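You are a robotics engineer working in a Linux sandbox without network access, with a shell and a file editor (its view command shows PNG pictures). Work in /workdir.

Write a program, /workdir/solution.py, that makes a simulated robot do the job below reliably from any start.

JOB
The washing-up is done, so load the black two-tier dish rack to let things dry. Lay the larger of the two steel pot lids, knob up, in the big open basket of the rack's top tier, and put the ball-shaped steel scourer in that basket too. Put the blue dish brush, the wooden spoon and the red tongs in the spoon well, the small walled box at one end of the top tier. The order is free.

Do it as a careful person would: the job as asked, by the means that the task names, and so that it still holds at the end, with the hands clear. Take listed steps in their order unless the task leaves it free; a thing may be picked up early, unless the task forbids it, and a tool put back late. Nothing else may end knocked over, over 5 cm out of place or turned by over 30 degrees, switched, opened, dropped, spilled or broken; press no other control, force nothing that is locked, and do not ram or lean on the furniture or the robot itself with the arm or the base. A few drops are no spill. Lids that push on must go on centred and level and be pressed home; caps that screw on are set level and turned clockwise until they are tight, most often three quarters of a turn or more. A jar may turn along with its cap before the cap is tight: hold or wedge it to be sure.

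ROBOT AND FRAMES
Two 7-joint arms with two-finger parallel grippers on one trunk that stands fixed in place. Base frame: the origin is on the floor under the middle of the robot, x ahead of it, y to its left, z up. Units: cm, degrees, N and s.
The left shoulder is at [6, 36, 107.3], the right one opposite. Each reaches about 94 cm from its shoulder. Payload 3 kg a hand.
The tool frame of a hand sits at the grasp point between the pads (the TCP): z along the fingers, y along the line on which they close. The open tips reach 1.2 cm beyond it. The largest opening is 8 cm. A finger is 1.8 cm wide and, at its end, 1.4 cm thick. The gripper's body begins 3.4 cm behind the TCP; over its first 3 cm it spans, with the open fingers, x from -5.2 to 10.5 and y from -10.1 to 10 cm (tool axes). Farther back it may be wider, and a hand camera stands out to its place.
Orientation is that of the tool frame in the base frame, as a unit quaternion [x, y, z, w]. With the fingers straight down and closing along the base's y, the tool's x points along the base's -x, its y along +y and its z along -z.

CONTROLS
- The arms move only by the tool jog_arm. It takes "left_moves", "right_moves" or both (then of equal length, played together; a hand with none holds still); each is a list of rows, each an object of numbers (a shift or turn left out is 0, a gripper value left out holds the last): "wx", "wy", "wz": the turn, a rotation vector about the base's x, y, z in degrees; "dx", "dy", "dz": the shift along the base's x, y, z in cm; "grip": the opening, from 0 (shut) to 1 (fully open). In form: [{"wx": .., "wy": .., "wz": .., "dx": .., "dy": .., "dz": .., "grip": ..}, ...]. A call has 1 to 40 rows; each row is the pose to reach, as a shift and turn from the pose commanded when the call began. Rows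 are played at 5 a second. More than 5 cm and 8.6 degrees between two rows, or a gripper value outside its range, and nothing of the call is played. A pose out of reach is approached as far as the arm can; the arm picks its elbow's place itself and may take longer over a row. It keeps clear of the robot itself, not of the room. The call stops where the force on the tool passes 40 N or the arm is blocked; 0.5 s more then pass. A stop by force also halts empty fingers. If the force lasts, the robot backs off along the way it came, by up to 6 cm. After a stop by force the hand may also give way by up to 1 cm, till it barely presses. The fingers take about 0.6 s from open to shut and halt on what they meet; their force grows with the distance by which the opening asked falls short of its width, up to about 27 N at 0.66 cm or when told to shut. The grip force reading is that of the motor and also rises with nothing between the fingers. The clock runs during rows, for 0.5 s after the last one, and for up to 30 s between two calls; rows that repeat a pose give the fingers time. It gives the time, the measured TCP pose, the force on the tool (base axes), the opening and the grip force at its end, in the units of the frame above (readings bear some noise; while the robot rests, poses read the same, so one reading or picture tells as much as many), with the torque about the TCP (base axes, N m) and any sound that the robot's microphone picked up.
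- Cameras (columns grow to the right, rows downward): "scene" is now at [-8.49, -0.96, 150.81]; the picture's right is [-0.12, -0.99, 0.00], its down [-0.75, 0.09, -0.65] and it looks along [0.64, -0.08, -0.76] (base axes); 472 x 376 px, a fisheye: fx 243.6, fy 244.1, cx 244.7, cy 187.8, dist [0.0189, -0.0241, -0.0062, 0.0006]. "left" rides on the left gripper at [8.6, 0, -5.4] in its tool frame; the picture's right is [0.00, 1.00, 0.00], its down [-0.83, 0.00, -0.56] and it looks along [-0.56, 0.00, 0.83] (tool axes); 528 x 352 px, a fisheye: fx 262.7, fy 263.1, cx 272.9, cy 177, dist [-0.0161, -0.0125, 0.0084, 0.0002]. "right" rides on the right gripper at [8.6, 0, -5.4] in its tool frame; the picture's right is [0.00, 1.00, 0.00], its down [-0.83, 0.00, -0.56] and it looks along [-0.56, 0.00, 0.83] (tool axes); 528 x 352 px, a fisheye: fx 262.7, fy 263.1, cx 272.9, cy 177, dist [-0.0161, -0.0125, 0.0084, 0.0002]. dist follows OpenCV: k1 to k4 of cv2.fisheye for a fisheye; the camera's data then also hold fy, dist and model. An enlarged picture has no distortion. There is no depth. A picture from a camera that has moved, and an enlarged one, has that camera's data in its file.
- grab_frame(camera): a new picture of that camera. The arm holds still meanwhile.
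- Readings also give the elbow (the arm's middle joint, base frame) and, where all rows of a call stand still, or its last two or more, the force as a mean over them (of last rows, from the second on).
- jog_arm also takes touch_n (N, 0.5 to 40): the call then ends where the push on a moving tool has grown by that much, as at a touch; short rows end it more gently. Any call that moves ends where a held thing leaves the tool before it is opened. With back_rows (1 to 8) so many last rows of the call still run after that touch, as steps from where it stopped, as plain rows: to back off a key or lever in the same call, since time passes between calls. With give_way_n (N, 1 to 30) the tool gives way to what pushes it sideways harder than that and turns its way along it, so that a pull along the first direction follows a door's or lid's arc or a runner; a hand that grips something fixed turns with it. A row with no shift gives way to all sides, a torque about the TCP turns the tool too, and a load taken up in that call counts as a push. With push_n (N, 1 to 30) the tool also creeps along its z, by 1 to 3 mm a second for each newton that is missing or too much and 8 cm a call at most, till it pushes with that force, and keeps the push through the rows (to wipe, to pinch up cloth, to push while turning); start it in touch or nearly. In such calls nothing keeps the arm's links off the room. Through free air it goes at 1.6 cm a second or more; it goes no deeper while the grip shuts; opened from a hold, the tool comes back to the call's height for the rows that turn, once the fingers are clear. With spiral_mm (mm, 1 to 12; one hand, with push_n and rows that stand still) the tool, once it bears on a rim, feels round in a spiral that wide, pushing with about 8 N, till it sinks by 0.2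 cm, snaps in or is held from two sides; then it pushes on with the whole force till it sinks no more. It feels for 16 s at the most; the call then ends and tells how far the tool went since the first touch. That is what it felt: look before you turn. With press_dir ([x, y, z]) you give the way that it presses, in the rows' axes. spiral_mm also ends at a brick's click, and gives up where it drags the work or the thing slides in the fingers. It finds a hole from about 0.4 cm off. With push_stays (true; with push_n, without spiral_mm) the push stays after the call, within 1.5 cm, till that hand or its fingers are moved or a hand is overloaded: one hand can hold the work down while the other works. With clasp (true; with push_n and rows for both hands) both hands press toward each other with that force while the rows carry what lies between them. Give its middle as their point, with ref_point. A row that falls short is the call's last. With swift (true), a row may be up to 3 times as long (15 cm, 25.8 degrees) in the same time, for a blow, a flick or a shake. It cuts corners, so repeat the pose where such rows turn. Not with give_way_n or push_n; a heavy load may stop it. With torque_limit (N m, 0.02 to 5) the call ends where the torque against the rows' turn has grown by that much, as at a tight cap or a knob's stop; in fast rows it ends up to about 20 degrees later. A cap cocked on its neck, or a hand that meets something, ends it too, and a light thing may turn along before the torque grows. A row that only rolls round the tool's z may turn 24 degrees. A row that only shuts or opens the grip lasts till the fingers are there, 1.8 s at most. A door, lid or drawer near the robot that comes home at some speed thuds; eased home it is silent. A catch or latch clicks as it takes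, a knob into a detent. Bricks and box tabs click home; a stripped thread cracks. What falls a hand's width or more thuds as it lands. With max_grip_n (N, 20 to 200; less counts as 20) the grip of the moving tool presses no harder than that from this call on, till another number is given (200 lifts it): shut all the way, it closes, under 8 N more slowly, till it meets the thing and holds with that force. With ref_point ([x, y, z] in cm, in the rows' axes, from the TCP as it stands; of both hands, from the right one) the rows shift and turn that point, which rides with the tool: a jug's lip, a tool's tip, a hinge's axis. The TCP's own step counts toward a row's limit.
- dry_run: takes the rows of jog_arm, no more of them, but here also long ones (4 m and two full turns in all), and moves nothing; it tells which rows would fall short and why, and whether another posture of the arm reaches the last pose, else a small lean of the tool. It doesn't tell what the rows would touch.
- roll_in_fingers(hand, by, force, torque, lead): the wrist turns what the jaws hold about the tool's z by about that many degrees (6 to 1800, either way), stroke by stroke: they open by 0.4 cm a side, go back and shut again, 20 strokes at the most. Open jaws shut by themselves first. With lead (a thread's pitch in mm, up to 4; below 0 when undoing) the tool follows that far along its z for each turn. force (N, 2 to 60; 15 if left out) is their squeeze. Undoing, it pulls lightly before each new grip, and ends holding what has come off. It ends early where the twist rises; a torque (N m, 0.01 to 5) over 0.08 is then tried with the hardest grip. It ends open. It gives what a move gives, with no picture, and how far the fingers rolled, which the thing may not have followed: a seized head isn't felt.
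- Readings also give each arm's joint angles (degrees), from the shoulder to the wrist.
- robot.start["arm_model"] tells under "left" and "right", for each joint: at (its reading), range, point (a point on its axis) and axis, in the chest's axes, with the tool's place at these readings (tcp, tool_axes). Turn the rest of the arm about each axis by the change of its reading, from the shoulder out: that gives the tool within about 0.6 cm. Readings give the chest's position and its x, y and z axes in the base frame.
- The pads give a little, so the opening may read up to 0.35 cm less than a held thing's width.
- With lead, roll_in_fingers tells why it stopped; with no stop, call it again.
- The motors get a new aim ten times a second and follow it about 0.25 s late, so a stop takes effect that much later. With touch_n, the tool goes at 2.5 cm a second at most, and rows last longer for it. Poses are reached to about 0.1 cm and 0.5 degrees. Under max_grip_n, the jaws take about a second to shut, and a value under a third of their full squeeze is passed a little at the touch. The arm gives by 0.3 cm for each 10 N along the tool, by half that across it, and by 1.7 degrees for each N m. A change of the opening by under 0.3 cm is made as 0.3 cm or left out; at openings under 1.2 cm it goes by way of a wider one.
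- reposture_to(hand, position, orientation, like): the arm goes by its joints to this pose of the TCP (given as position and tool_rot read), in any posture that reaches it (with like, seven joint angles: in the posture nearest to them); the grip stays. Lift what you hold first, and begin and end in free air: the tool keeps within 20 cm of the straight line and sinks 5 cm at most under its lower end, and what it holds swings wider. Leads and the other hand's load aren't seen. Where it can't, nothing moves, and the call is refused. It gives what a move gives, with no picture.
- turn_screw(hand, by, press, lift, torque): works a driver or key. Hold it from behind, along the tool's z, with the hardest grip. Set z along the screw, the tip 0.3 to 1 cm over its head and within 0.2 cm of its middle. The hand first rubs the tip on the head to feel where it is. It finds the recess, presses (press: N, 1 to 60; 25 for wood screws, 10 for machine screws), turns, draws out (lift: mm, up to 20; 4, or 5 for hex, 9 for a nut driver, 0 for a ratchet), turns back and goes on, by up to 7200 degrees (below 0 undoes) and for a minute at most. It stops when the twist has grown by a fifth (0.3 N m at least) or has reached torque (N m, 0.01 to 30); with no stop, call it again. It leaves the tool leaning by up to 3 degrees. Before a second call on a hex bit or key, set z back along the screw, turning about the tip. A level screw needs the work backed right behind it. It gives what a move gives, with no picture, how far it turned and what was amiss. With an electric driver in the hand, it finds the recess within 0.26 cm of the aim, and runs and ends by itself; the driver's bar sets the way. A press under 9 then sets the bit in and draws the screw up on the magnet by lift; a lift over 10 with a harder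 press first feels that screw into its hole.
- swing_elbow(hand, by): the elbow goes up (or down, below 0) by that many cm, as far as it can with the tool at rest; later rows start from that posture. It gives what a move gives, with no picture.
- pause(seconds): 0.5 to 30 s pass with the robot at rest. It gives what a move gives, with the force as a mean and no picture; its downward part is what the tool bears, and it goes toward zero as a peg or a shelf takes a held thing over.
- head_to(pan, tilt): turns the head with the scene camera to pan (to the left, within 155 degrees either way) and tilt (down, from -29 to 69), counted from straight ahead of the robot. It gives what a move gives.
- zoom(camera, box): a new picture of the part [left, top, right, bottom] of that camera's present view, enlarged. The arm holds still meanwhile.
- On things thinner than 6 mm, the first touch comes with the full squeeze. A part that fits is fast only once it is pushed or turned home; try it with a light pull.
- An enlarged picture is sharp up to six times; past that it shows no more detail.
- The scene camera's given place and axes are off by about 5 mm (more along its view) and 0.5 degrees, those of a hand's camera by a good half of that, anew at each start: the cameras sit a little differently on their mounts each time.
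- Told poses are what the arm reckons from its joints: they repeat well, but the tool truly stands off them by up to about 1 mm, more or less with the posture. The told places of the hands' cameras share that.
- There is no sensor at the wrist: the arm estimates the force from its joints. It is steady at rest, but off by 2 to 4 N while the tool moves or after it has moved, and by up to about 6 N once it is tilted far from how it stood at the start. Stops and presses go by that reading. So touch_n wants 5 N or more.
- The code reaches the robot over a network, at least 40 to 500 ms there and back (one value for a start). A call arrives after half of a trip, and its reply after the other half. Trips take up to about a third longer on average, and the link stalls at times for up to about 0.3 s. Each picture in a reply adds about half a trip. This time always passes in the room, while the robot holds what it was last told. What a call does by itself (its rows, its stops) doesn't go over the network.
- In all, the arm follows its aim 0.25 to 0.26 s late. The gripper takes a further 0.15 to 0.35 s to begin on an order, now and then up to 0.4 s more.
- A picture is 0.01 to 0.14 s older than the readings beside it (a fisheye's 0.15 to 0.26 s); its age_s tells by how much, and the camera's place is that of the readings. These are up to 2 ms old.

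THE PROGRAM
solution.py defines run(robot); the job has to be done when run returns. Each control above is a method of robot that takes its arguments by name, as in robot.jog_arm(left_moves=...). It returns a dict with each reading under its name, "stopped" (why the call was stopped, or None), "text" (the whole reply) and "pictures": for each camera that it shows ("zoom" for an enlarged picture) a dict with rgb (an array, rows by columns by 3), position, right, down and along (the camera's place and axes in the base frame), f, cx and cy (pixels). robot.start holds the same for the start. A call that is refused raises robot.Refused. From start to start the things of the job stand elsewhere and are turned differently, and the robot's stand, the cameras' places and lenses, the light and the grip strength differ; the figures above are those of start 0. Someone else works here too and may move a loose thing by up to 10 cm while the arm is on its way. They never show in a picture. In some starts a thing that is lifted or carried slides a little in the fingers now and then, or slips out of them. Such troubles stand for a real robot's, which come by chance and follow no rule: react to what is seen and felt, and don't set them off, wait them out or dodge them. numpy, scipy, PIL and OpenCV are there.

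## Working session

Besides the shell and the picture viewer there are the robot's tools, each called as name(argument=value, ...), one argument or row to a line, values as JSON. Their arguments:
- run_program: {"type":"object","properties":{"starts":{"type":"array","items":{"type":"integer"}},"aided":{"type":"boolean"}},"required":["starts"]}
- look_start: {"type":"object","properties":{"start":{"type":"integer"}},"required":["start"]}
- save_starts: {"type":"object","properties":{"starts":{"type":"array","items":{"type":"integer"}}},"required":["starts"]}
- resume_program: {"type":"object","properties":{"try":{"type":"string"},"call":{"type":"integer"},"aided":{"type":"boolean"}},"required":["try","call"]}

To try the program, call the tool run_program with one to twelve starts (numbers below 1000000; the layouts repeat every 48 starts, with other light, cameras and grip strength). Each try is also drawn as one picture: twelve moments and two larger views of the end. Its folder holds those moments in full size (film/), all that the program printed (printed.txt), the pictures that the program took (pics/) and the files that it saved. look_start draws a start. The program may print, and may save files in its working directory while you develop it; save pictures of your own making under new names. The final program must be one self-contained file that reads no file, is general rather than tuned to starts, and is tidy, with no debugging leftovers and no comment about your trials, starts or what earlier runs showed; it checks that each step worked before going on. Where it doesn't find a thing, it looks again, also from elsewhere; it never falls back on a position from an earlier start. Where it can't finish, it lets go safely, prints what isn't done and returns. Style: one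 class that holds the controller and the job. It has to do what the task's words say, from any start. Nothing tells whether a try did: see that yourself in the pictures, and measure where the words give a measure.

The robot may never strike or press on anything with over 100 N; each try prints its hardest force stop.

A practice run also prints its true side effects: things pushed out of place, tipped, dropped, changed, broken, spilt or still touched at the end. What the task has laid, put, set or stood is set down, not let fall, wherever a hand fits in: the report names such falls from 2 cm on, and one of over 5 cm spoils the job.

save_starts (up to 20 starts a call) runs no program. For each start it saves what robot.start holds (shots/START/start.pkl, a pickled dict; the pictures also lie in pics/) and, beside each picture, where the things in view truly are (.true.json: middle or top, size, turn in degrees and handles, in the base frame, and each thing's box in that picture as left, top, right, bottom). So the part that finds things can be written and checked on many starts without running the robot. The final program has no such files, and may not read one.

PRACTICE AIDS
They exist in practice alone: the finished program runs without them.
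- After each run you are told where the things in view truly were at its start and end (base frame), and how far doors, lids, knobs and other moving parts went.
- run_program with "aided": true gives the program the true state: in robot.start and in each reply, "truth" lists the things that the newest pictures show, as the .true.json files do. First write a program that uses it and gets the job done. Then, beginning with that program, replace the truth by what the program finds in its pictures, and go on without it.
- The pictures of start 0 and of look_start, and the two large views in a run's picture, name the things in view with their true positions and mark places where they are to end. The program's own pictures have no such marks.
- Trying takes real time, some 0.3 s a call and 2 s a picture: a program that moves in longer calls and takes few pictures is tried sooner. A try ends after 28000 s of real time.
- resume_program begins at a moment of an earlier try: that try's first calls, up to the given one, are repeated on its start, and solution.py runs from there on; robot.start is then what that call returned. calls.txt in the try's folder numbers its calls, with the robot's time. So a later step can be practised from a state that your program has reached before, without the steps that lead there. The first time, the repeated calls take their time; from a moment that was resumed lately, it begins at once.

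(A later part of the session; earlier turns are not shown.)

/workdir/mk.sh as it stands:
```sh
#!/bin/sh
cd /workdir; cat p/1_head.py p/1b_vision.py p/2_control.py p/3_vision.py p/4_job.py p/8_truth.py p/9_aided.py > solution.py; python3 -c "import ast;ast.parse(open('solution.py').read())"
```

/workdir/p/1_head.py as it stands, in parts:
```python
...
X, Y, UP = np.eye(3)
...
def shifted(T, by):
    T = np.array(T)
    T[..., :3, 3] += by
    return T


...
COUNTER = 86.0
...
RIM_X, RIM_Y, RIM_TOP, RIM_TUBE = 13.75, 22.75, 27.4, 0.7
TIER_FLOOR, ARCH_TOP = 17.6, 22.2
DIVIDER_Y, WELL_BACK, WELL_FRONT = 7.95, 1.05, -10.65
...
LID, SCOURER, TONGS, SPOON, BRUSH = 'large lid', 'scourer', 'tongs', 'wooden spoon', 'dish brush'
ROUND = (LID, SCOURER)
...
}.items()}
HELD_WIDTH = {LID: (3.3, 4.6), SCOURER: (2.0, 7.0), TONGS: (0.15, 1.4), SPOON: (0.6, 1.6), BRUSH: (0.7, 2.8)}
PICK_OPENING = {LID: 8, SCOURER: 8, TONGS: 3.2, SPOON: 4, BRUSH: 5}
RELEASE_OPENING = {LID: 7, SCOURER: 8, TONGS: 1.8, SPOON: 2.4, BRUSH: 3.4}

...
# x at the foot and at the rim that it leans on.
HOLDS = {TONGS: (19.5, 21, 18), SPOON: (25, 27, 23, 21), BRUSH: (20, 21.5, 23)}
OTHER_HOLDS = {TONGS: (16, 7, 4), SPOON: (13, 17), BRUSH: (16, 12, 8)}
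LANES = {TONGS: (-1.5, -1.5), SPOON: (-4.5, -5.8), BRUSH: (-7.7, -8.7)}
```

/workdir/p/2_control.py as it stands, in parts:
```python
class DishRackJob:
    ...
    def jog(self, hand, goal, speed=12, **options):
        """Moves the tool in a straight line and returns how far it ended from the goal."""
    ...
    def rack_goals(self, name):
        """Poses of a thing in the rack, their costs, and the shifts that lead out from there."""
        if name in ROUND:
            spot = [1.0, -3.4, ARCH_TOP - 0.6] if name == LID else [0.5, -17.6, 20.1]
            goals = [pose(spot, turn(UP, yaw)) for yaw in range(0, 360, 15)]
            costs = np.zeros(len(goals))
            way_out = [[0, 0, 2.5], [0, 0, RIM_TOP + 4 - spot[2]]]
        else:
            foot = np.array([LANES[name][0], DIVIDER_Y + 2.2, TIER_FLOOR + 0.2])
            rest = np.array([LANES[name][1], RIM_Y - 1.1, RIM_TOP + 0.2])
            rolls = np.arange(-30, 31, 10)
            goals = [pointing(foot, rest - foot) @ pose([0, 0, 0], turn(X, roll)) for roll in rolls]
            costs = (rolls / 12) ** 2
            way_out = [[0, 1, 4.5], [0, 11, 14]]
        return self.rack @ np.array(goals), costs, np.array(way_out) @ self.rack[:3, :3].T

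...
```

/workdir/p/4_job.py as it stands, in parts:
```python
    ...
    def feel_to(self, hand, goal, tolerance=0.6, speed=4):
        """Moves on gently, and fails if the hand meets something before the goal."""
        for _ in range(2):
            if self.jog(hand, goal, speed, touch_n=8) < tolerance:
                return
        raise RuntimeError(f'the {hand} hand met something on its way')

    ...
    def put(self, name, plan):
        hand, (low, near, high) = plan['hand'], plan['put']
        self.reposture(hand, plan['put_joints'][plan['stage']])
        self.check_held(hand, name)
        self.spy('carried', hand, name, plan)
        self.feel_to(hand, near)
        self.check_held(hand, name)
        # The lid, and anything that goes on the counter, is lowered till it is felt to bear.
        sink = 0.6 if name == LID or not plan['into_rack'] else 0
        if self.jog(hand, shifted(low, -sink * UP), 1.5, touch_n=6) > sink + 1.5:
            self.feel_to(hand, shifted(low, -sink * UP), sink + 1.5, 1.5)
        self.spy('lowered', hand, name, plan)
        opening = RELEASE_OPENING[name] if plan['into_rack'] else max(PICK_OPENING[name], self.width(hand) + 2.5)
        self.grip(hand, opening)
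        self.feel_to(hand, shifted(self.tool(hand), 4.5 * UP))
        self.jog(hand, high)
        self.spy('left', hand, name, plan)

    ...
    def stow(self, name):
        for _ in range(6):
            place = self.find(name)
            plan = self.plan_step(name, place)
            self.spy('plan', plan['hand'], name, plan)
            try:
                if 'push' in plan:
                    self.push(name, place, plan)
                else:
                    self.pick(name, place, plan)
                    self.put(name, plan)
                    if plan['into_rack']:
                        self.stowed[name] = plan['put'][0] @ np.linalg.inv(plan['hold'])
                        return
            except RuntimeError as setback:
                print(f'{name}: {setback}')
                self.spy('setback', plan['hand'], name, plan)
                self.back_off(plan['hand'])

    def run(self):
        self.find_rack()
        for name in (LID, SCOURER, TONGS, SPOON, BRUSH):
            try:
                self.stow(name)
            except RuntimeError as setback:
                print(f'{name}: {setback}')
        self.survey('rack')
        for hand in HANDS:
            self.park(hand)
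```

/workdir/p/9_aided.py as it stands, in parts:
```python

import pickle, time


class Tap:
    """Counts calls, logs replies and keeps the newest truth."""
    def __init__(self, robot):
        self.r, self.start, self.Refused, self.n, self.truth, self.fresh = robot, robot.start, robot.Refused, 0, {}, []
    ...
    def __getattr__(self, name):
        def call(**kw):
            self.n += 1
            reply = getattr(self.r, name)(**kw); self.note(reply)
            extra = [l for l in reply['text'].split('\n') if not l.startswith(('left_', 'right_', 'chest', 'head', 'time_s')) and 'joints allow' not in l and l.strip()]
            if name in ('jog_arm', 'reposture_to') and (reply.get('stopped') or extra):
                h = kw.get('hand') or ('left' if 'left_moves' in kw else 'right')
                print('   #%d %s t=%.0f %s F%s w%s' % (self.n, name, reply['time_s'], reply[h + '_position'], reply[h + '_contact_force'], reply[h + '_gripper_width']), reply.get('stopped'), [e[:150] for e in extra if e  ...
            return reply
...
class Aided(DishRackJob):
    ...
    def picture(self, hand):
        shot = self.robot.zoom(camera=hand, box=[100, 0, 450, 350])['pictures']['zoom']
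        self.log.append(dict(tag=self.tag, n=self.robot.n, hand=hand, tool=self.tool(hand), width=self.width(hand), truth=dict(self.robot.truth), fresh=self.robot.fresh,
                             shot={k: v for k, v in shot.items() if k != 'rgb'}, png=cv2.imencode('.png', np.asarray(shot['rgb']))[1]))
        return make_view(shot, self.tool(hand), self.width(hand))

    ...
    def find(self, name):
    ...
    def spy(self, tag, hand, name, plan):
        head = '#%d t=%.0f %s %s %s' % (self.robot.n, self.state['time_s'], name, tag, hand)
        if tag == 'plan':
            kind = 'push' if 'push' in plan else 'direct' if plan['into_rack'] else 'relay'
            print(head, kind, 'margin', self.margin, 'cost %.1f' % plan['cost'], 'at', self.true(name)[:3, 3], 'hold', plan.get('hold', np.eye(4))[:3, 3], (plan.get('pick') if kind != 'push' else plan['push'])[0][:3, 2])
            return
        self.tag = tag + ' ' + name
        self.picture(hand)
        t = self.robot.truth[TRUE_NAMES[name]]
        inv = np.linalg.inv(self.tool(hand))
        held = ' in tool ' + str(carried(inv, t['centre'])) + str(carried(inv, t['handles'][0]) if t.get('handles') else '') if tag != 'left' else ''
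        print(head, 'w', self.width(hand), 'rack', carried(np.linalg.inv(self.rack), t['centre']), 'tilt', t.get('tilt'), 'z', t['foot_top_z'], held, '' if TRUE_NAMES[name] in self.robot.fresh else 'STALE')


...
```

View /workdir/runs/011_start0/film.png

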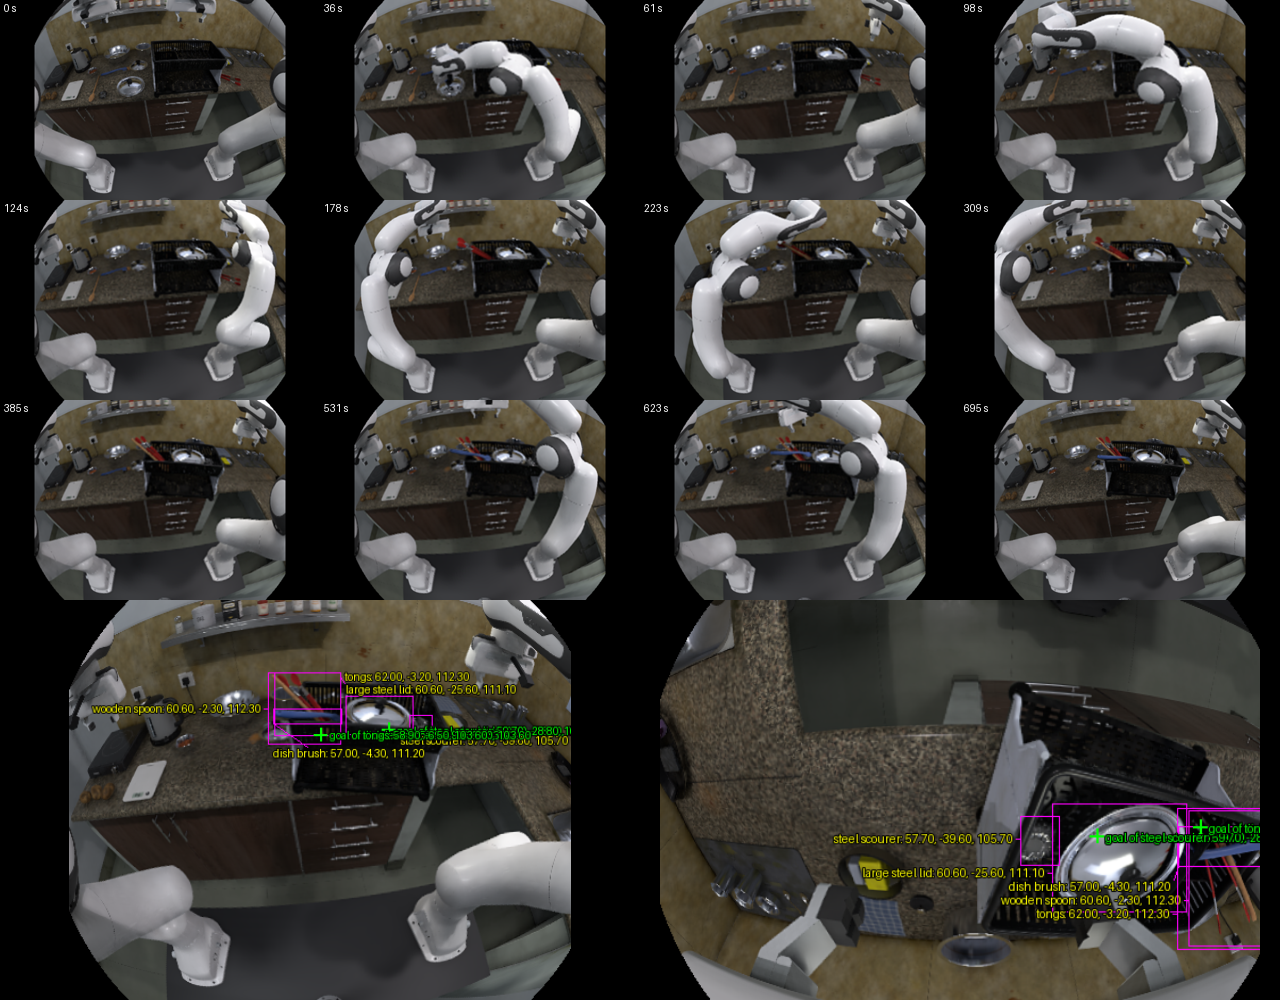

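```bash
cd /workdir; python3 - <<'E'
s=open('p/1_head.py').read()
s=s.replace("HOLDS = {TONGS: (19.5, 21, 18), SPOON: (25, 27, 23, 21), BRUSH: (20, 21.5, 23)}","HOLDS = {SPOON: (21, 23, 19, 25), TONGS: (16.3, 20.3, 14.5), BRUSH: (19, 21, 23)}")
s=s.replace("OTHER_HOLDS = {TONGS: (16, 7, 4), SPOON: (13, 17), BRUSH: (16, 12, 8)}","OTHER_HOLDS = {SPOON: (13, 16), TONGS: (7, 4), BRUSH: (15, 12, 8)}")
s=s.replace("LANES = {TONGS: (-1.5, -1.5), SPOON: (-4.5, -5.8), BRUSH: (-7.7, -8.7)}","LANES = {SPOON: (-2.3, -1.3), TONGS: (-4.9, -5.3), BRUSH: (-7.8, -9.2)}\nFOOT_ROOM = {SPOON: 1.6, TONGS: 3.2, BRUSH: 2.8}")
s=s.replace("BRUSH: (0.7, 2.8)}","BRUSH: (0.7, 3.2)}").replace("BRUSH: 3.4}","BRUSH: 4}").replace("TONGS: 1.8,","TONGS: 2,")
open('p/1_head.py','w').write(s)
s=open('p/2_control.py').read()
s=s.replace("""DIVIDER_Y + 2.2, TIER_FLOOR + 0.2])
            rest = np.array([LANES[name][1], RIM_Y - 1.1, RIM_TOP + 0.2])""","""DIVIDER_Y + FOOT_ROOM[name], TIER_FLOOR])
            rest = np.array([LANES[name][1], RIM_Y - 1.1, RIM_TOP + (1.0 if name == SPOON else 2.2)])""")
s=s.replace("way_out = [[0, 1, 4.5], [0, 11, 14]]","middle = (WELL_FRONT + WELL_BACK) / 2 - foot[0]\n            way_out = [[0.3 * middle, 1, 4.5], [0.5 * middle, 10, 14]]")
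open('p/2_control.py','w').write(s)
s=open('p/4_job.py').read()
s=s.replace("(LID, SCOURER, TONGS, SPOON, BRUSH)","(LID, SCOURER, SPOON, TONGS, BRUSH)")
s=s.replace("""        # The lid, and anything that goes on the counter, is lowered till it is felt to bear.
        sink = 0.6 if name == LID or not plan['into_rack'] else 0
        if self.jog(hand, shifted(low, -sink * UP), 1.5, touch_n=6) > sink + 1.5:
            self.feel_to(hand, shifted(low, -sink * UP), sink + 1.5, 1.5)
""","""        sink = 0 if name == SCOURER and plan['into_rack'] else 0.8
        early = 3.5 if name not in ROUND and plan['into_rack'] else 1.5
        if self.jog(hand, shifted(low, -sink * UP), 1.5, touch_n=6) > sink + early:
            self.feel_to(hand, shifted(low, -sink * UP), sink + early, 1.5)
""")
s=s.replace("""            place = self.find(name)
""","""            place = self.find(name)
            if place[2, 3] > COUNTER + 10:
                return
""")
open('p/4_job.py','w').write(s)
s=open('p/9_aided.py').read()
s=s.replace("import pickle, time\n","import pickle, time\nDBG = open('debug.txt', 'w')\n_print = print\ndef dbg(*a): _print(*a, file=DBG, flush=True)\ndef print(*a): _print(*a); dbg('!!', *a)\n")
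s=s.replace("print('   #%d","dbg('   #%d").replace("print(head,","dbg(head,")
s=s.replace("'joints allow' not in l and l.strip()]","'joints allow' not in l and l.strip() and not l.startswith('stops so far')]")
s=s.replace("reply.get('stopped'), [e[:150] for e in extra if e != 'stopped: %s' % reply.get('stopped')])","(reply.get('stopped') or '')[:110], [e[:150] for e in extra if not e.startswith('stopped')])")
s=s.replace("        self.tag = tag + ' ' + name\n        self.picture(hand)\n","        if tag in ('gripped', 'lowered'): return\n        self.tag = tag + ' ' + name\n        self.picture(hand)\n")
open('p/9_aided.py','w').write(s)
E
python3 t8.py spoon 0 14 43 8 16 40 47 &  python3 t8.py brush 0 3 8 43 11 12 14 17 29 32 40; wait; python3 t8.py tongs $(seq 0 47) | awk '{print $1,$6,$8,$10}' | tr '\n' ';'; ./mk.sh
```

```text
0 [0. 0.] wooden spoon left m1.0 cost 4.0 0.3s DIRECT room 2.8 5.0 hold [21.   0.   1.4] z [ 0.  0. -1.] [ 0.2  0.6 -0.7] 
14 [ 5. -5.] wooden spoon left m1.0 cost 6.1 0.6s DIRECT room 3.7 5.0 hold [21.   0.   1.5] z [-0.3 -0.2 -0.9] [ 0.4  0.4 -0.9] 
43 [ 5. -5.] wooden spoon left m1.0 cost 6.1 0.6s DIRECT room 3.7 5.0 hold [21.   0.   1.5] z [-0.3 -0.2 -0.9] [ 0.4  0.4 -0.9] 
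8 [5. 5.] wooden spoon left m1.0 cost 3.4 0.2s DIRECT room 4.3 5.0 hold [21.   0.   1.4] z [ 0.4 -0.1 -0.9] [ 0.   0.3 -1. ] 
16 [-0. -5.] wooden spoon left m1.0 cost 4.0 0.4s DIRECT room 4.4 5.0 hold [21.   0.   1.4] z [ 0.3  0.  -1. ] [ 0.2  0.4 -0.9] 
40 [ 0. -5.] wooden spoon left m1.0 cost 5.0 0.4s DIRECT room 2.8 4.2 hold [21.   0.   1.5] z [ 0.1 -0.2 -1. ] [ 0.4  0.6 -0.7] 
47 [0. 0.] wooden spoon left m1.0 cost 5.0 0.4s DIRECT room 4.1 5.0 hold [21.   0.   1.5] z [-0.3  0.3 -0.9] [ 0.   0.3 -1. ] 
0 [0. 0.] dish brush   left m1.0 cost 6.1 0.1s DIRECT room 2.8 5.0 hold [23.   0.   1.5] z [ 0.2  0.2 -1. ] [ 0.1  0.8 -0.5] 
3 [5. 0.] dish brush   left m1.0 cost 7.0 0.1s DIRECT room 2.7 5.0 hold [23.   0.   1.5] z [ 0.2  0.2 -1. ] [ 0.2  0.8 -0.5] 
8 [5. 5.] dish brush   left m1.0 cost 6.2 0.1s DIRECT room 2.7 5.0 hold [23.   0.   1.5] z [ 0.2  0.2 -1. ] [ 0.1  0.8 -0.5] 
43 [ 5. -5.] dish brush   left m1.0 cost 9.0 0.2s DIRECT room 2.7 5.0 hold [23.   0.   1.5] z [ 0.2  0.2 -1. ] [ 0.4  0.8 -0.4] 
11 [ 0. -5.] dish brush   left m1.0 cost 6.8 0.1s DIRECT room 1.9 5.0 hold [21.   0.   1.5] z [ 0.2 -0.4 -0.9] [ 0.1  0.4 -0.9] 
12 [-0. -5.] dish brush   left m1.0 cost 13.0 1.3s PUSH [87.7 24.6] [77.8 25.3] [ 0.5  0.2 -0.9] 1.1
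14 [ 5. -5.] dish brush   left m1.0 cost 3.9 0.4s DIRECT room 4.4 4.9 hold [19.   0.   1.7] z [ 0.4  0.2 -0.9] [ 0.3  0.4 -0.9] 
17 [-0.  0.] dish brush   left m1.0 cost 11.9 0.1s DIRECT room 1.2 5.0 hold [23.   0.   1.5] z [ 0.2  0.4 -0.9] [-0.1  0.4 -0.9] 
29 [0. 0.] dish brush   left m1.0 cost 11.7 0.1s DIRECT room 2.1 5.0 hold [23.   0.   1.5] z [ 0.2  0.4 -0.9] [-0.1  0.4 -0.9] 
32 [0. 0.] dish brush   left m1.0 cost 3.3 0.2s DIRECT room 4.5 5.0 hold [19.   0.   1.6] z [ 0.4  0.  -0.9] [-0.1  0.4 -0.9] 
40 [ 0. -5.] dish brush   left m0.2 cost 14.3 1.4s DIRECT room 0.9 5.0 hold [21.   0.   1.5] z [ 0.1 -0.4 -0.9] [ 0.1  0.4 -0.9] 
0 m1.0 2.7 DIRECT;1 m1.0 9.7 PUSH;2 m1.0 6.9 DIRECT;3 m1.0 3.7 DIRECT;5 m1.0 8.1 DIRECT;6 m1.0 9.5 DIRECT;7 m1.0 7.7 RELAY1;8 m1.0 6.5 DIRECT;9 m1.0 8.1 DIRECT;11 right cost 0.1s;12 m1.0 9.3 DIRECT;13 m1.0 4.3 DIRECT;14 right cost 2.4s;15 m1.0 9.7 RELAY1;16 m1.0 11.3 DIRECT;17 m1.0 8.1 DIRECT;18 m1.0 2.5 DIRECT;19 m1.0 13.4 PUSH;20 m1.0 7.1 DIRECT;21 m1.0 3.4 DIRECT;22 m1.0 13.1 DIRECT;23 m0.2 19.7 PUSH;24 right cost 2.2s;25 m1.0 8.6 DIRECT;26 m1.0 11.5 DIRECT;27 m1.0 11.5 DIRECT;28 m1.0 6.5 DIRECT;29 m1.0 8.1 DIRECT;30 m1.0 9.6 RELAY1;31 m1.0 8.1 DIRECT;32 m1.0 8.1 DIRECT;33 m1.0 10.9 PUSH;34 m1.0 3.0 DIRECT;35 m1.0 3.3 DIRECT;36 m1.0 11.1 PUSH;37 m1.0 11.6 DIRECT;38 m1.0 5.4 DIRECT;39 m1.0 2.2 DIRECT;40 right cost 0.2s;41 m1.0 2.9 DIRECT;42 m1.0 10.0 DIRECT;43 right cost 0.2s;44 m1.0 10.5 DIRECT;45 m1.0 8.4 DIRECT;46 m1.0 7.0 DIRECT;47 m1.0 2.2 DIRECT;
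```

run_program(
  starts=[1,2,3,4],
  aided=true,
)

```text
start 1: the program ran to its end; ended at 527 s after 336 calls; force stops 0; side effects: steel scourer was let fall 3 cm into its place; picture: runs/012_start1/film.png
truly, at the start (base frame, cm): large steel lid middle [65.5, 13.1, 88.9], turned 0.0 degrees; dish rack top basket top [64.3, -36.5, 103.6], turned 180.0 degrees; steel scourer middle [63.8, 31.1, 87.7], turned -159.0 degrees; dish brush middle [81.0, 26.0, 88.0], turned -88.0 degrees; dish rack spoon well top [58.9, -14.8, 103.6], turned 180.0 degrees; wooden spoon middle [65.0, 40.0, 86.8], turned 180.0 degrees; tongs middle [66.6, -58.9, 87.5], turned -170.0 degrees
truly, at the end (base frame, cm): large steel lid middle [64.6, -33.2, 111.2], turned -30.0 degrees; dish rack top basket top [64.3, -36.5, 103.6], turned 180.0 degrees; steel scourer middle [64.6, -47.4, 105.7], turned 103.0 degrees; dish brush middle [54.7, -11.4, 112.1], turned -84.0 degrees; dish rack spoon well top [58.9, -14.8, 103.6], turned 180.0 degrees; wooden spoon middle [60.7, -9.7, 112.8], turned -89.0 degrees; tongs middle [65.0, -56.1, 86.8], turned 177.0 degrees; dish rack middle [62.5, -29.5, 99.7], turned 180.0 degrees
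truly, parts that move: kettle lid turns from 0 (shut) to 82 (open) degrees: -0 at the start, -0 to -0 on the way, -0 at the end; kitchen scale tare button slides from 0 (shut) to 2 (open) mm: -0 at the start, -0 to -0 on the way, -0 at the end; kettle switch turns from 0 (shut) to 14 (open) degrees: 0 at the start, 0 to 0 on the way, 0 at the end; top drawer slides from 0 (shut) to 515 (open) mm: -0 at the start, -0 to -0 on the way, -0 at the end; right low cupboard door turns from 0 (shut) to 108 (open) degrees: 0 at the start, 0 to 0 on the way, 0 at the end
scourer: the left arm was stopped on its way: stopped (left hand): the held thing left the tool; the commanded pose is now the measured one
wooden spoon: it is not in the fingers (opening 0.0 cm)
wooden spoon: it is not in the fingers (opening 0.0 cm)
wooden spoon: it is not in the fingers (opening 0.0 cm)
tongs: it is not in the fingers (opening 0.0 cm)
tongs: it is not in the fingers (opening 0.0 cm)
tongs: it is not in the fingers (opening 0.0 cm)
tongs: it is not in the fingers (opening 0.0 cm)

start 2: the program ran to its end; ended at 324 s after 201 calls; force stops 0; side effects: steel scourer was let fall 2 cm into its place; picture: runs/012_start2/film.png
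truly, at the start (base frame, cm): large steel lid middle [59.3, 17.1, 88.9], turned 8.0 degrees; dish rack top basket top [64.4, -31.5, 103.6], turned -180.0 degrees; steel scourer middle [69.8, 35.9, 87.7], turned -74.0 degrees; dish brush middle [81.0, 31.0, 88.0], turned -88.0 degrees; dish rack spoon well top [59.0, -9.8, 103.6], turned -180.0 degrees; wooden spoon middle [65.0, 45.0, 86.8], turned 180.0 degrees; tongs middle [69.9, -59.8, 87.5], turned -176.0 degrees; dish rack middle [62.5, -24.4, 99.7], turned -180.0 degrees
truly, at the end (base frame, cm): large steel lid middle [64.5, -28.3, 111.1], turned -22.0 degrees; dish rack top basket top [64.3, -31.5, 103.6], turned -180.0 degrees; steel scourer middle [64.3, -42.5, 105.7], turned -134.0 degrees; dish brush middle [53.4, -7.0, 112.8], turned -81.0 degrees; dish rack spoon well top [58.9, -9.8, 103.6], turned -180.0 degrees; wooden spoon middle [61.4, -4.7, 112.8], turned -84.0 degrees; tongs middle [55.9, -5.2, 112.7], turned 99.0 degrees
truly, parts that move: kettle lid turns from 0 (shut) to 82 (open) degrees: -0 at the start, -0 to -0 on the way, -0 at the end; kitchen scale tare button slides from 0 (shut) to 2 (open) mm: -0 at the start, -0 to -0 on the way, -0 at the end; kettle switch turns from 0 (shut) to 14 (open) degrees: 0 at the start, 0 to 0 on the way, 0 at the end; top drawer slides from 0 (shut) to 515 (open) mm: -0 at the start, -0 to -0 on the way, -0 at the end; second drawer slides from 0 (shut) to 515 (open) mm: 0 at the start, 0 to 0 on the way, 0 at the end
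scourer: it has been moved by 4.4

start 3: the program ran to its end; ended at 409 s after 243 calls; force stops 1, the hardest at 40 N; side effects: brush on the floor; picture: runs/012_start3/film.png
truly, at the start (base frame, cm): large steel lid middle [67.2, 17.2, 88.9], turned -95.0 degrees; dish rack top basket top [69.3, -31.5, 103.6], turned 180.0 degrees; steel scourer middle [74.6, 37.1, 87.7], turned -8.0 degrees; dish brush middle [86.0, 31.0, 88.0], turned -88.0 degrees; dish rack spoon well top [63.9, -9.8, 103.6], turned 180.0 degrees; wooden spoon middle [70.0, 45.0, 86.8], turned 180.0 degrees; tongs middle [68.5, -56.6, 87.5], turned -13.0 degrees
truly, at the end (base frame, cm): large steel lid middle [69.6, -28.2, 111.1], turned -125.0 degrees; dish rack top basket top [69.3, -31.5, 103.6], turned 180.0 degrees; steel scourer middle [69.5, -42.4, 105.7], turned -75.0 degrees; dish brush middle [43.5, -17.7, 1.2], turned -29.0 degrees; dish rack spoon well top [63.9, -9.8, 103.6], turned 180.0 degrees; wooden spoon middle [67.5, -4.7, 112.8], turned -95.0 degrees; tongs middle [60.3, -5.2, 112.7], turned 100.0 degrees
truly, parts that move: kettle lid turns from 0 (shut) to 82 (open) degrees: -0 at the start, -0 to -0 on the way, -0 at the end; kettle switch turns from 0 (shut) to 14 (open) degrees: 0 at the start, 0 to 0 on the way, 0 at the end; kitchen scale tare button slides from 0 (shut) to 2 (open) mm: -0 at the start, -0 to -0 on the way, -0 at the end; top drawer slides from 0 (shut) to 515 (open) mm: -0 at the start, -0 to -0 on the way, -0 at the end; right low cupboard door turns from 0 (shut) to 108 (open) degrees: 0 at the start, 0 to 0 on the way, 0 at the end
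scourer: it has been moved by 7.0
wooden spoon: it is not in the fingers (opening 2.23 cm)
wooden spoon: the left hand met something on its way

start 4: the program ran to its end; ended at 318 s after 188 calls; force stops 1, the hardest at 40 N; side effects: brush on the floor; brush was dropped, not set down; steel scourer was let fall 2 cm into its place; picture: runs/012_start4/film.png
truly, at the start (base frame, cm): large steel lid middle [66.1, 12.8, 88.9], turned -175.0 degrees; dish rack top basket top [69.3, -31.5, 103.6], turned 180.0 degrees; steel scourer middle [59.1, 33.6, 87.7], turned 2.0 degrees; dish brush middle [86.0, 31.0, 88.0], turned -88.0 degrees; dish rack spoon well top [63.9, -9.8, 103.6], turned 180.0 degrees; wooden spoon middle [70.0, 45.0, 86.8], turned 180.0 degrees
truly, at the end (base frame, cm): large steel lid middle [69.5, -28.3, 111.1], turned 155.0 degrees; dish rack top basket top [69.3, -31.5, 103.6], turned 180.0 degrees; steel scourer middle [69.5, -42.5, 105.7], turned -74.0 degrees; dish brush middle [29.6, -4.8, 1.2], turned 100.0 degrees; wooden spoon middle [70.0, 45.1, 86.8], turned 180.0 degrees; tongs middle [60.6, -5.3, 112.6], turned 101.0 degrees
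truly, parts that move: kettle lid turns from 0 (shut) to 82 (open) degrees: -0 at the start, -0 to -0 on the way, -0 at the end; kettle switch turns from 0 (shut) to 14 (open) degrees: 0 at the start, 0 to 0 on the way, 0 at the end; kitchen scale tare button slides from 0 (shut) to 2 (open) mm: -0 at the start, -0 to -0 on the way, -0 at the end; top drawer slides from 0 (shut) to 515 (open) mm: -0 at the start, -0 to -0 on the way, -0 at the end; right low cupboard door turns from 0 (shut) to 108 (open) degrees: 0 at the start, 0 to 0 on the way, 0 at the end
```

```bash
cd /workdir; ls; ls p runs; wc -l p/*; cat mk.sh
```

```text
a.png
all.txt
b.png
dev.py
geo.py
kin.py
lib0.py
m0.png
m1.png
mk.sh
mont.py
o103.png
o113.png
p
pics
runs
shots
solution.py
src
start0
t1.py
t2.py
t3.py
t4.py
t5.py
t6.py
t7.py
t8.py
t8.txt
t9.py
p:
1_head.py
1b_vision.py
2_control.py
3_vision.py
4_job.py
8_truth.py
9_aided.py

runs:
004_start0
005_start0
006_start0
007_start0
008_start0
009_start0
010_start0
011_start0
012_start1
012_start2
012_start3
012_start4
  203 p/1_head.py
   75 p/1b_vision.py
  320 p/2_control.py
   26 p/3_vision.py
  100 p/4_job.py
   18 p/8_truth.py
   97 p/9_aided.py
  839 total
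#!/bin/sh
cd /workdir; cat p/1_head.py p/1b_vision.py p/2_control.py p/3_vision.py p/4_job.py p/8_truth.py p/9_aided.py > solution.py; python3 -c "import ast;ast.parse(open('solution.py').read())"
```

```bash
cd /workdir; cat p/1_head.py p/1b_vision.py
```

```text
"""Loads the dish rack: large lid and scourer into the basket; tongs, spoon and brush into the spoon well.

Lengths are in cm and angles in degrees. A pose is a 4 x 4 matrix in the base frame.
"""
from itertools import product

import cv2
import numpy as np
from scipy import ndimage
from scipy.spatial import cKDTree
from scipy.spatial.transform import Rotation

X, Y, UP = np.eye(3)
HANDS = ('right', 'left')


# Geometry

def unit(v):
    v = np.asarray(v, float)
    return v / np.maximum(np.linalg.norm(v, axis=-1, keepdims=True), 1e-9)


def turn(axis, degrees):
    return Rotation.from_rotvec(unit(axis) * degrees, degrees=True).as_matrix()


def pose(position, rotation=np.eye(3)):
    T = np.eye(4)
    T[:3, :3], T[:3, 3] = rotation, position
    return T


def shifted(T, by):
    T = np.array(T)
    T[..., :3, 3] += by
    return T


def carried(T, points):
    """Points given in the frame T (or in a stack of frames), in the base frame."""
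    points = np.asarray(points, float)[..., :3]
    if points.ndim == 1:
        return T[..., :3, :3] @ points + T[..., :3, 3]
    return points @ np.swapaxes(T[..., :3, :3], -1, -2) + T[..., None, :3, 3]


def pointing(origin, direction):
    """The frame whose x runs along the direction and whose y is level."""
    x = unit(direction)
    y = unit(np.cross(UP, x))
    return pose(origin, np.column_stack([x, y, np.cross(x, y)]))


def row(first, last, count):
    return np.linspace(first, last, count).tolist()


def ring(radius, count, *rest):
    return [[radius * np.cos(a), radius * np.sin(a), *rest] for a in np.arange(count) * 2 * np.pi / count]


# The arms. The tables describe the right one; the left one is its mirror image.

SHOULDER = {'right': np.array([6, -36, 107.3]), 'left': np.array([6, 36, 107.3])}
LINKS = [(0, 0, 0), (0, 0, -90), (0, 31.6, 90), (8.25, 0, 90), (-8.25, 38.4, -90), (0, 0, 90), (8.8, 0, 90)]
JOINT_SIGN = np.array([1, 1, 1, -1, 1, -1, 1.0])
JOINT_ZERO = np.array([0, 0, 0, 0, 0, 180, 0.0])
JOINT_LOW = np.array([-164, -99, -164, 6, -164, -33, -209.0])
JOINT_HIGH = np.array([164, 99, 164, 174, 164, 179, 119.0])
HAND_LENGTH, WRIST_OFFSET, WRIST_REACH = 20.7, 8.8, 70.5
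FINGERS_DOWN = np.diag([-1.0, 1.0, -1.0])
FULL_OPENING = 8.0

# Spheres (x, y, z, radius) that fill the forearm and wrist, by link, and the hand, in the tool frame.
ARM_SPHERES = {
    3: row([0, 0, -5, 6.3], [0, 0, 5, 6.3], 3),
    4: (row([0, 0, -32, 6], [0, 0, -21, 6], 3) + row([0, 4, -17, 5], [0, 8.8, -5, 4.4], 4)
        + row([0, 8.3, 0, 5.2], [0, -1, 0, 5.4], 3)),
    6: row([0, 0, -4, 4.9], [0, 0, 8, 4.7], 4) + [[4.6, 4.6, 8.3, 2.8]],
}
HAND_SPHERES = np.array(
    [s for z in (-5.7, -8, -10.5) for s in row([0, -8, z, 2.3], [0, 8, z, 2.3], 8)]
    + [[x, y, -4.2, 0.8] for x in (-1.3, 1.3) for y in (-9.4, -5, 5, 9.4)]
    + [[-4.3, 0, -5.1, 0.9], [-3.7, 0, -6.4, 2], [9.2, 0, -6.3, 2.1], [6, 0, -8, 1.2]])


def mirror(hand):
    return np.array([1, -1 if hand == 'left' else 1, 1, 1.0])


def link_frames(hand, joints):
    """The seven link frames and the tool frame for each row of joint angles."""
    angles = np.radians(np.atleast_2d(joints) * JOINT_SIGN + JOINT_ZERO)
    T = pose(SHOULDER['right'])
    frames = []
    for (a, d, twist), angle in zip(LINKS, angles.T):
        ca, sa, c, s = np.cos(np.radians(twist)), np.sin(np.radians(twist)), np.cos(angle), np.sin(angle)
        step = np.tile([[0, 0, 0, a], [0, 0, -sa, -d * sa], [0, 0, ca, d * ca], [0, 0, 0, 1.0]], (len(angle), 1, 1))
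        step[:, :3, 0] = np.column_stack([c, s * ca, s * sa])
        step[:, :3, 1] = np.column_stack([-s, c * ca, c * sa])
        T = T @ step
        frames.append(T)
    frames.append(T @ pose([0, 0, HAND_LENGTH], turn(UP, 180)))
    return np.stack(frames, 1) * np.outer(mirror(hand), mirror(hand))


def solve_joints(hand, goals, seeds, rounds):
    """Damped least squares from the seeds: joint angles for the tool poses, and which of them are reached."""
    joints = np.array(seeds, float)
    busy = np.arange(len(joints))
    for _ in range(rounds):
        frames = link_frames(hand, joints[busy])
        tool, goal = frames[:, 7], goals[busy]
        twist = Rotation.from_matrix(goal[:, :3, :3] @ tool[:, :3, :3].transpose(0, 2, 1)).as_rotvec()
        error = np.hstack([(goal[:, :3, 3] - tool[:, :3, 3]) / 30, twist])
        size = np.linalg.norm(error, axis=1)
        off = size > 2e-3
        busy, frames, error, size = busy[off], frames[off], error[off], size[off]
        if not len(busy):
            break
        axes = frames[:, :7, :3, 2] * JOINT_SIGN[:, None] * mirror(hand)[1]
        J = np.concatenate([np.cross(axes, frames[:, 7:, :3, 3] - frames[:, :7, :3, 3]) / 30, axes], 2)
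        error *= np.minimum(1, 0.5 / size)[:, None]
        step = J @ np.linalg.solve(J.transpose(0, 2, 1) @ J + 0.002 * np.eye(6), error[..., None])
        joints[busy] = np.clip(joints[busy] + np.degrees(step[..., 0]), JOINT_LOW + 4, JOINT_HIGH - 4)
    return joints, ~np.isin(np.arange(len(joints)), busy)


def seed_joints(hand, goals, swivels):
    """Rough postures for the tool poses, with the elbow swung aside by the given angles."""
    way = (goals[:, :3, 3] - SHOULDER[hand]) * mirror(hand)[:3]
    seeds = np.tile([0, 30, 0, 70, 0, 80, 0.0], (len(goals), 1))
    seeds[:, 0] = np.degrees(np.arctan2(way[:, 1], way[:, 0])) - 0.7 * swivels
    seeds[:, 2] = swivels
    left_over = link_frames(hand, seeds)[:, 7, :3, :3].transpose(0, 2, 1) @ goals[:, :3, :3]
    roll = np.arctan2(left_over[:, 1, 0] - left_over[:, 0, 1], left_over[:, 0, 0] + left_over[:, 1, 1])
    middle = (JOINT_LOW[6] + JOINT_HIGH[6]) / 2
    seeds[:, 6] = (np.degrees(roll) * mirror(hand)[1] - middle + 180) % 360 - 180 + middle
    return seeds


def within_reach(hand, tools):
    """The tool poses, drawn level toward the shoulder where the arm would be too short."""
    for _ in range(3):
        along = tools[..., :3, 2]
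        flange = tools[..., :3, 3] - HAND_LENGTH * along - SHOULDER[hand]
        wrist = flange - WRIST_OFFSET * unit(np.cross(along, np.cross(flange, along)))
        excess = np.maximum(np.linalg.norm(wrist, axis=-1, keepdims=True) - WRIST_REACH, 0)
        tools = shifted(tools, -excess * unit(wrist * [1, 1, 0]))
    return tools


def hand_spheres(opening):
    """The hand with its fingers; these may brush past things, so they count as thin."""
    fingers = [[0, side * (opening / 2 + out), z, radius]
               for side in (-1, 1) for out, z, radius in ((0.7, 0.3, -0.3), (1.3, -2.2, 0.6))]
    return np.vstack([HAND_SPHERES, fingers])


# The kitchen and the rack. The rack's frame stands on the counter under the middle of its top rim, with x
# toward its back and y toward the end that has the spoon well.

COUNTER = 86.0
COUNTER_FRONT = -13.3
RIM_X, RIM_Y, RIM_TOP, RIM_TUBE = 13.75, 22.75, 27.4, 0.7
TIER_FLOOR, ARCH_TOP = 17.6, 22.2
DIVIDER_Y, WELL_BACK, WELL_FRONT = 7.95, 1.05, -10.65
RACK_BOXES = np.array([
    [[-15.7, -23.2, 0], [14, 23.2, 8]],
    [[-RIM_X, -RIM_Y, 0], [RIM_X, RIM_Y, TIER_FLOOR]],
    [[-RIM_X, -RIM_Y, 0], [-12.2, RIM_Y, RIM_TOP]],
    [[12.3, -RIM_Y, 0], [RIM_X, RIM_Y, RIM_TOP]],
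    [[-RIM_X, -RIM_Y, 0], [RIM_X, -21.35, RIM_TOP]],
    [[-RIM_X, 21.35, 0], [RIM_X, RIM_Y, RIM_TOP]],
    [[-RIM_X, DIVIDER_Y - 0.2, 0], [RIM_X, DIVIDER_Y + 0.2, 25.8]],
    [[WELL_BACK - 0.2, DIVIDER_Y, 0], [WELL_BACK + 0.2, RIM_Y, 25.3]],
])
TRAVEL_HEIGHT = COUNTER + RIM_TOP + 9

# The things, as spheres. A round thing's frame is at the middle of its underside. A utensil's frame is under
# its foot (bowl, head or hinge: the heavy end, which goes into the well), with x toward the other end.

LID, SCOURER, TONGS, SPOON, BRUSH = 'large lid', 'scourer', 'tongs', 'wooden spoon', 'dish brush'
ROUND = (LID, SCOURER)
LID_RADIUS, LEG_ANGLE = 10.7, 7.3
SHAPES = {name: np.array(spheres) for name, spheres in {
    LID: ring(LID_RADIUS - 0.8, 28, 0.8, 0.8) + ring(6, 10, 2, 2) + [[0, 0, 3.4, 2.4]],
    SCOURER: ring(1.9, 8, 1.75, 1.75),
    TONGS: [[x, side * 0.128 * x, 1.6, 0.7] for x in np.linspace(0, 25.5, 14) for side in (-1, 1)],
    SPOON: [[x, y, 1, 1] for x in (1.5, 4, 6.5) for y in (-1, 1)] + row([9, 0, 0.6, 0.55], [29.4, 0, 0.6, 0.55], 12),
    BRUSH: [[2.5, 0, 2.1, 2.2]] + row([6, 0, 3.1, 0.7], [24, 0, 1, 0.9], 10),
}.items()}
HELD_WIDTH = {LID: (3.3, 4.6), SCOURER: (2.0, 7.0), TONGS: (0.15, 1.4), SPOON: (0.6, 1.6), BRUSH: (0.7, 3.2)}
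PICK_OPENING = {LID: 8, SCOURER: 8, TONGS: 3.2, SPOON: 4, BRUSH: 5}
RELEASE_OPENING = {LID: 7, SCOURER: 8, TONGS: 2, SPOON: 2.4, BRUSH: 4}

# For each utensil: how far from its foot it may be held (best first), and its lane in the well, as the rack's
# x at the foot and at the rim that it leans on.
HOLDS = {SPOON: (21, 23, 19, 25), TONGS: (16.3, 20.3, 14.5), BRUSH: (19, 21, 23)}
OTHER_HOLDS = {SPOON: (13, 16), TONGS: (7, 4), BRUSH: (15, 12, 8)}
LANES = {SPOON: (-2.3, -1.3), TONGS: (-4.9, -5.3), BRUSH: (-7.8, -9.2)}
FOOT_ROOM = {SPOON: 1.6, TONGS: 3.2, BRUSH: 2.8}

# Where each zone is looked at from, in the rack's frame: the hand, the camera's spots, the corners of the zone,
# and the heights above the counter at which things are sought.
CAMERA_PLACE = np.array([8.6, 0, -5.4])
ZONES = {
    'left': ('left', [(-10, 43, 44), (0, 45, 42), (0, 68, 42), (-10, 66, 44)], [(-18, 21), (36, 95)],
             np.arange(0, 14, 0.5)),
    'right': ('right', [(-10, -47, 43), (1, -48, 42), (1, -35, 43), (-10, -34, 44)], [(-20, -68), (34, -21)],
              np.arange(0, 14, 0.5)),
    'rack': ('right', [(-10, -12, 58), (-10, 4, 58), (-14, 18, 58), (-3, 14, 56)], [(-20, -30), (22, 40)],
             np.arange(17, 37, 0.5)),
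}


# Pictures

def make_view(shot, tool, opening):
    rotation = np.array([shot['right'], shot['down'], shot['along']], float)
    lens = np.array([[shot['f'], 0, shot['cx']], [0, shot['f'], shot['cy']], [0, 0, 1]])
    position = np.array(shot['position'], float)
    rgb = np.asarray(shot['rgb'], np.float32)
    rows, columns = np.indices(rgb.shape[:2])
    rays = np.dstack([columns, rows, np.ones_like(rows)]) @ np.linalg.inv(lens).T @ rotation @ tool[:3, :3]
    origin = carried(np.linalg.inv(tool), position)
    at_fingers = origin + rays * (origin[0] / np.maximum(-rays[..., :1], 1e-3))
    hidden = (at_fingers[..., 2] < -2.6) | ((at_fingers[..., 2] < 2.4) & (np.abs(at_fingers[..., 1]) > opening / 2 - 0.7))
    return dict(rgb=rgb, clear=(~hidden).astype(np.float32), position=position, matrix=lens @ rotation)


def project(view, points):
    pixels = (np.asarray(points, float) - view['position']) @ view['matrix'].T
    return pixels[..., :2] / np.maximum(pixels[..., 2:], 1e-3)


def from_above(view, image, area, height, scale):
    """An image of the view as a map of the level plane at this height; rows run along x and columns along y."""
    plane = np.column_stack([Y / scale, X / scale, np.append(area[0], height) - view['position']])
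    size = ((area[1] - area[0]) * scale).astype(int)[::-1].tolist()
    return cv2.warpPerspective(image, view['matrix'] @ plane, size, flags=cv2.INTER_LINEAR | cv2.WARP_INVERSE_MAP)


def blur(image, sigma):
    return cv2.GaussianBlur(image, (0, 0), sigma)


def agreement(views, area, heights, scale):
    """For each height, a map of how well the patterns in the views agree when laid on that plane."""
    patterns = [np.log(view['rgb'].mean(2) + 10) for view in views]
    maps = []
    for height in heights:
        flat = [from_above(view, pattern, area, height, scale) for view, pattern in zip(views, patterns)]
        seen = [cv2.erode(from_above(view, view['clear'], area, height, scale), np.ones((9, 9))) > 0.99 for view in views]
        flat = [image - blur(image, 0.8 * scale) for image in flat]
        power = [blur(image ** 2, 0.6 * scale) + 1e-3 for image in flat]
        total, pairs = 0, 0
        for i in range(len(views)):
            for k in range(i):
                both = seen[i] & seen[k]
                total = total + both * blur(flat[i] * flat[k], 0.6 * scale) / np.sqrt(power[i] * power[k])
                pairs = pairs + both
        maps.append(total / np.maximum(pairs, 3))
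    return np.array(maps)


def measure_relief(views, area, heights, scale=4):
    """Points on the surfaces that stand above the lowest of the heights."""
    match = agreement(views, area, heights, scale)
    best = ndimage.maximum_filter1d(match, 9, axis=0)
    sharp = match - ndimage.minimum_filter1d(match, 13, axis=0) > 0.3
    surface = (match == best) & (match > 0.62) & sharp
    surface[:2] = surface[-1] = False
    labels, count = ndimage.label(surface, np.ones((3, 3, 3)))
    surface &= (np.bincount(labels.ravel()) > 1.5 * scale ** 2)[labels]
    level, i, k = np.nonzero(surface[:, ::2, ::2])
    return np.column_stack([area[0][0] + 2 * i / scale, area[0][1] + 2 * k / scale, heights[level]])
```

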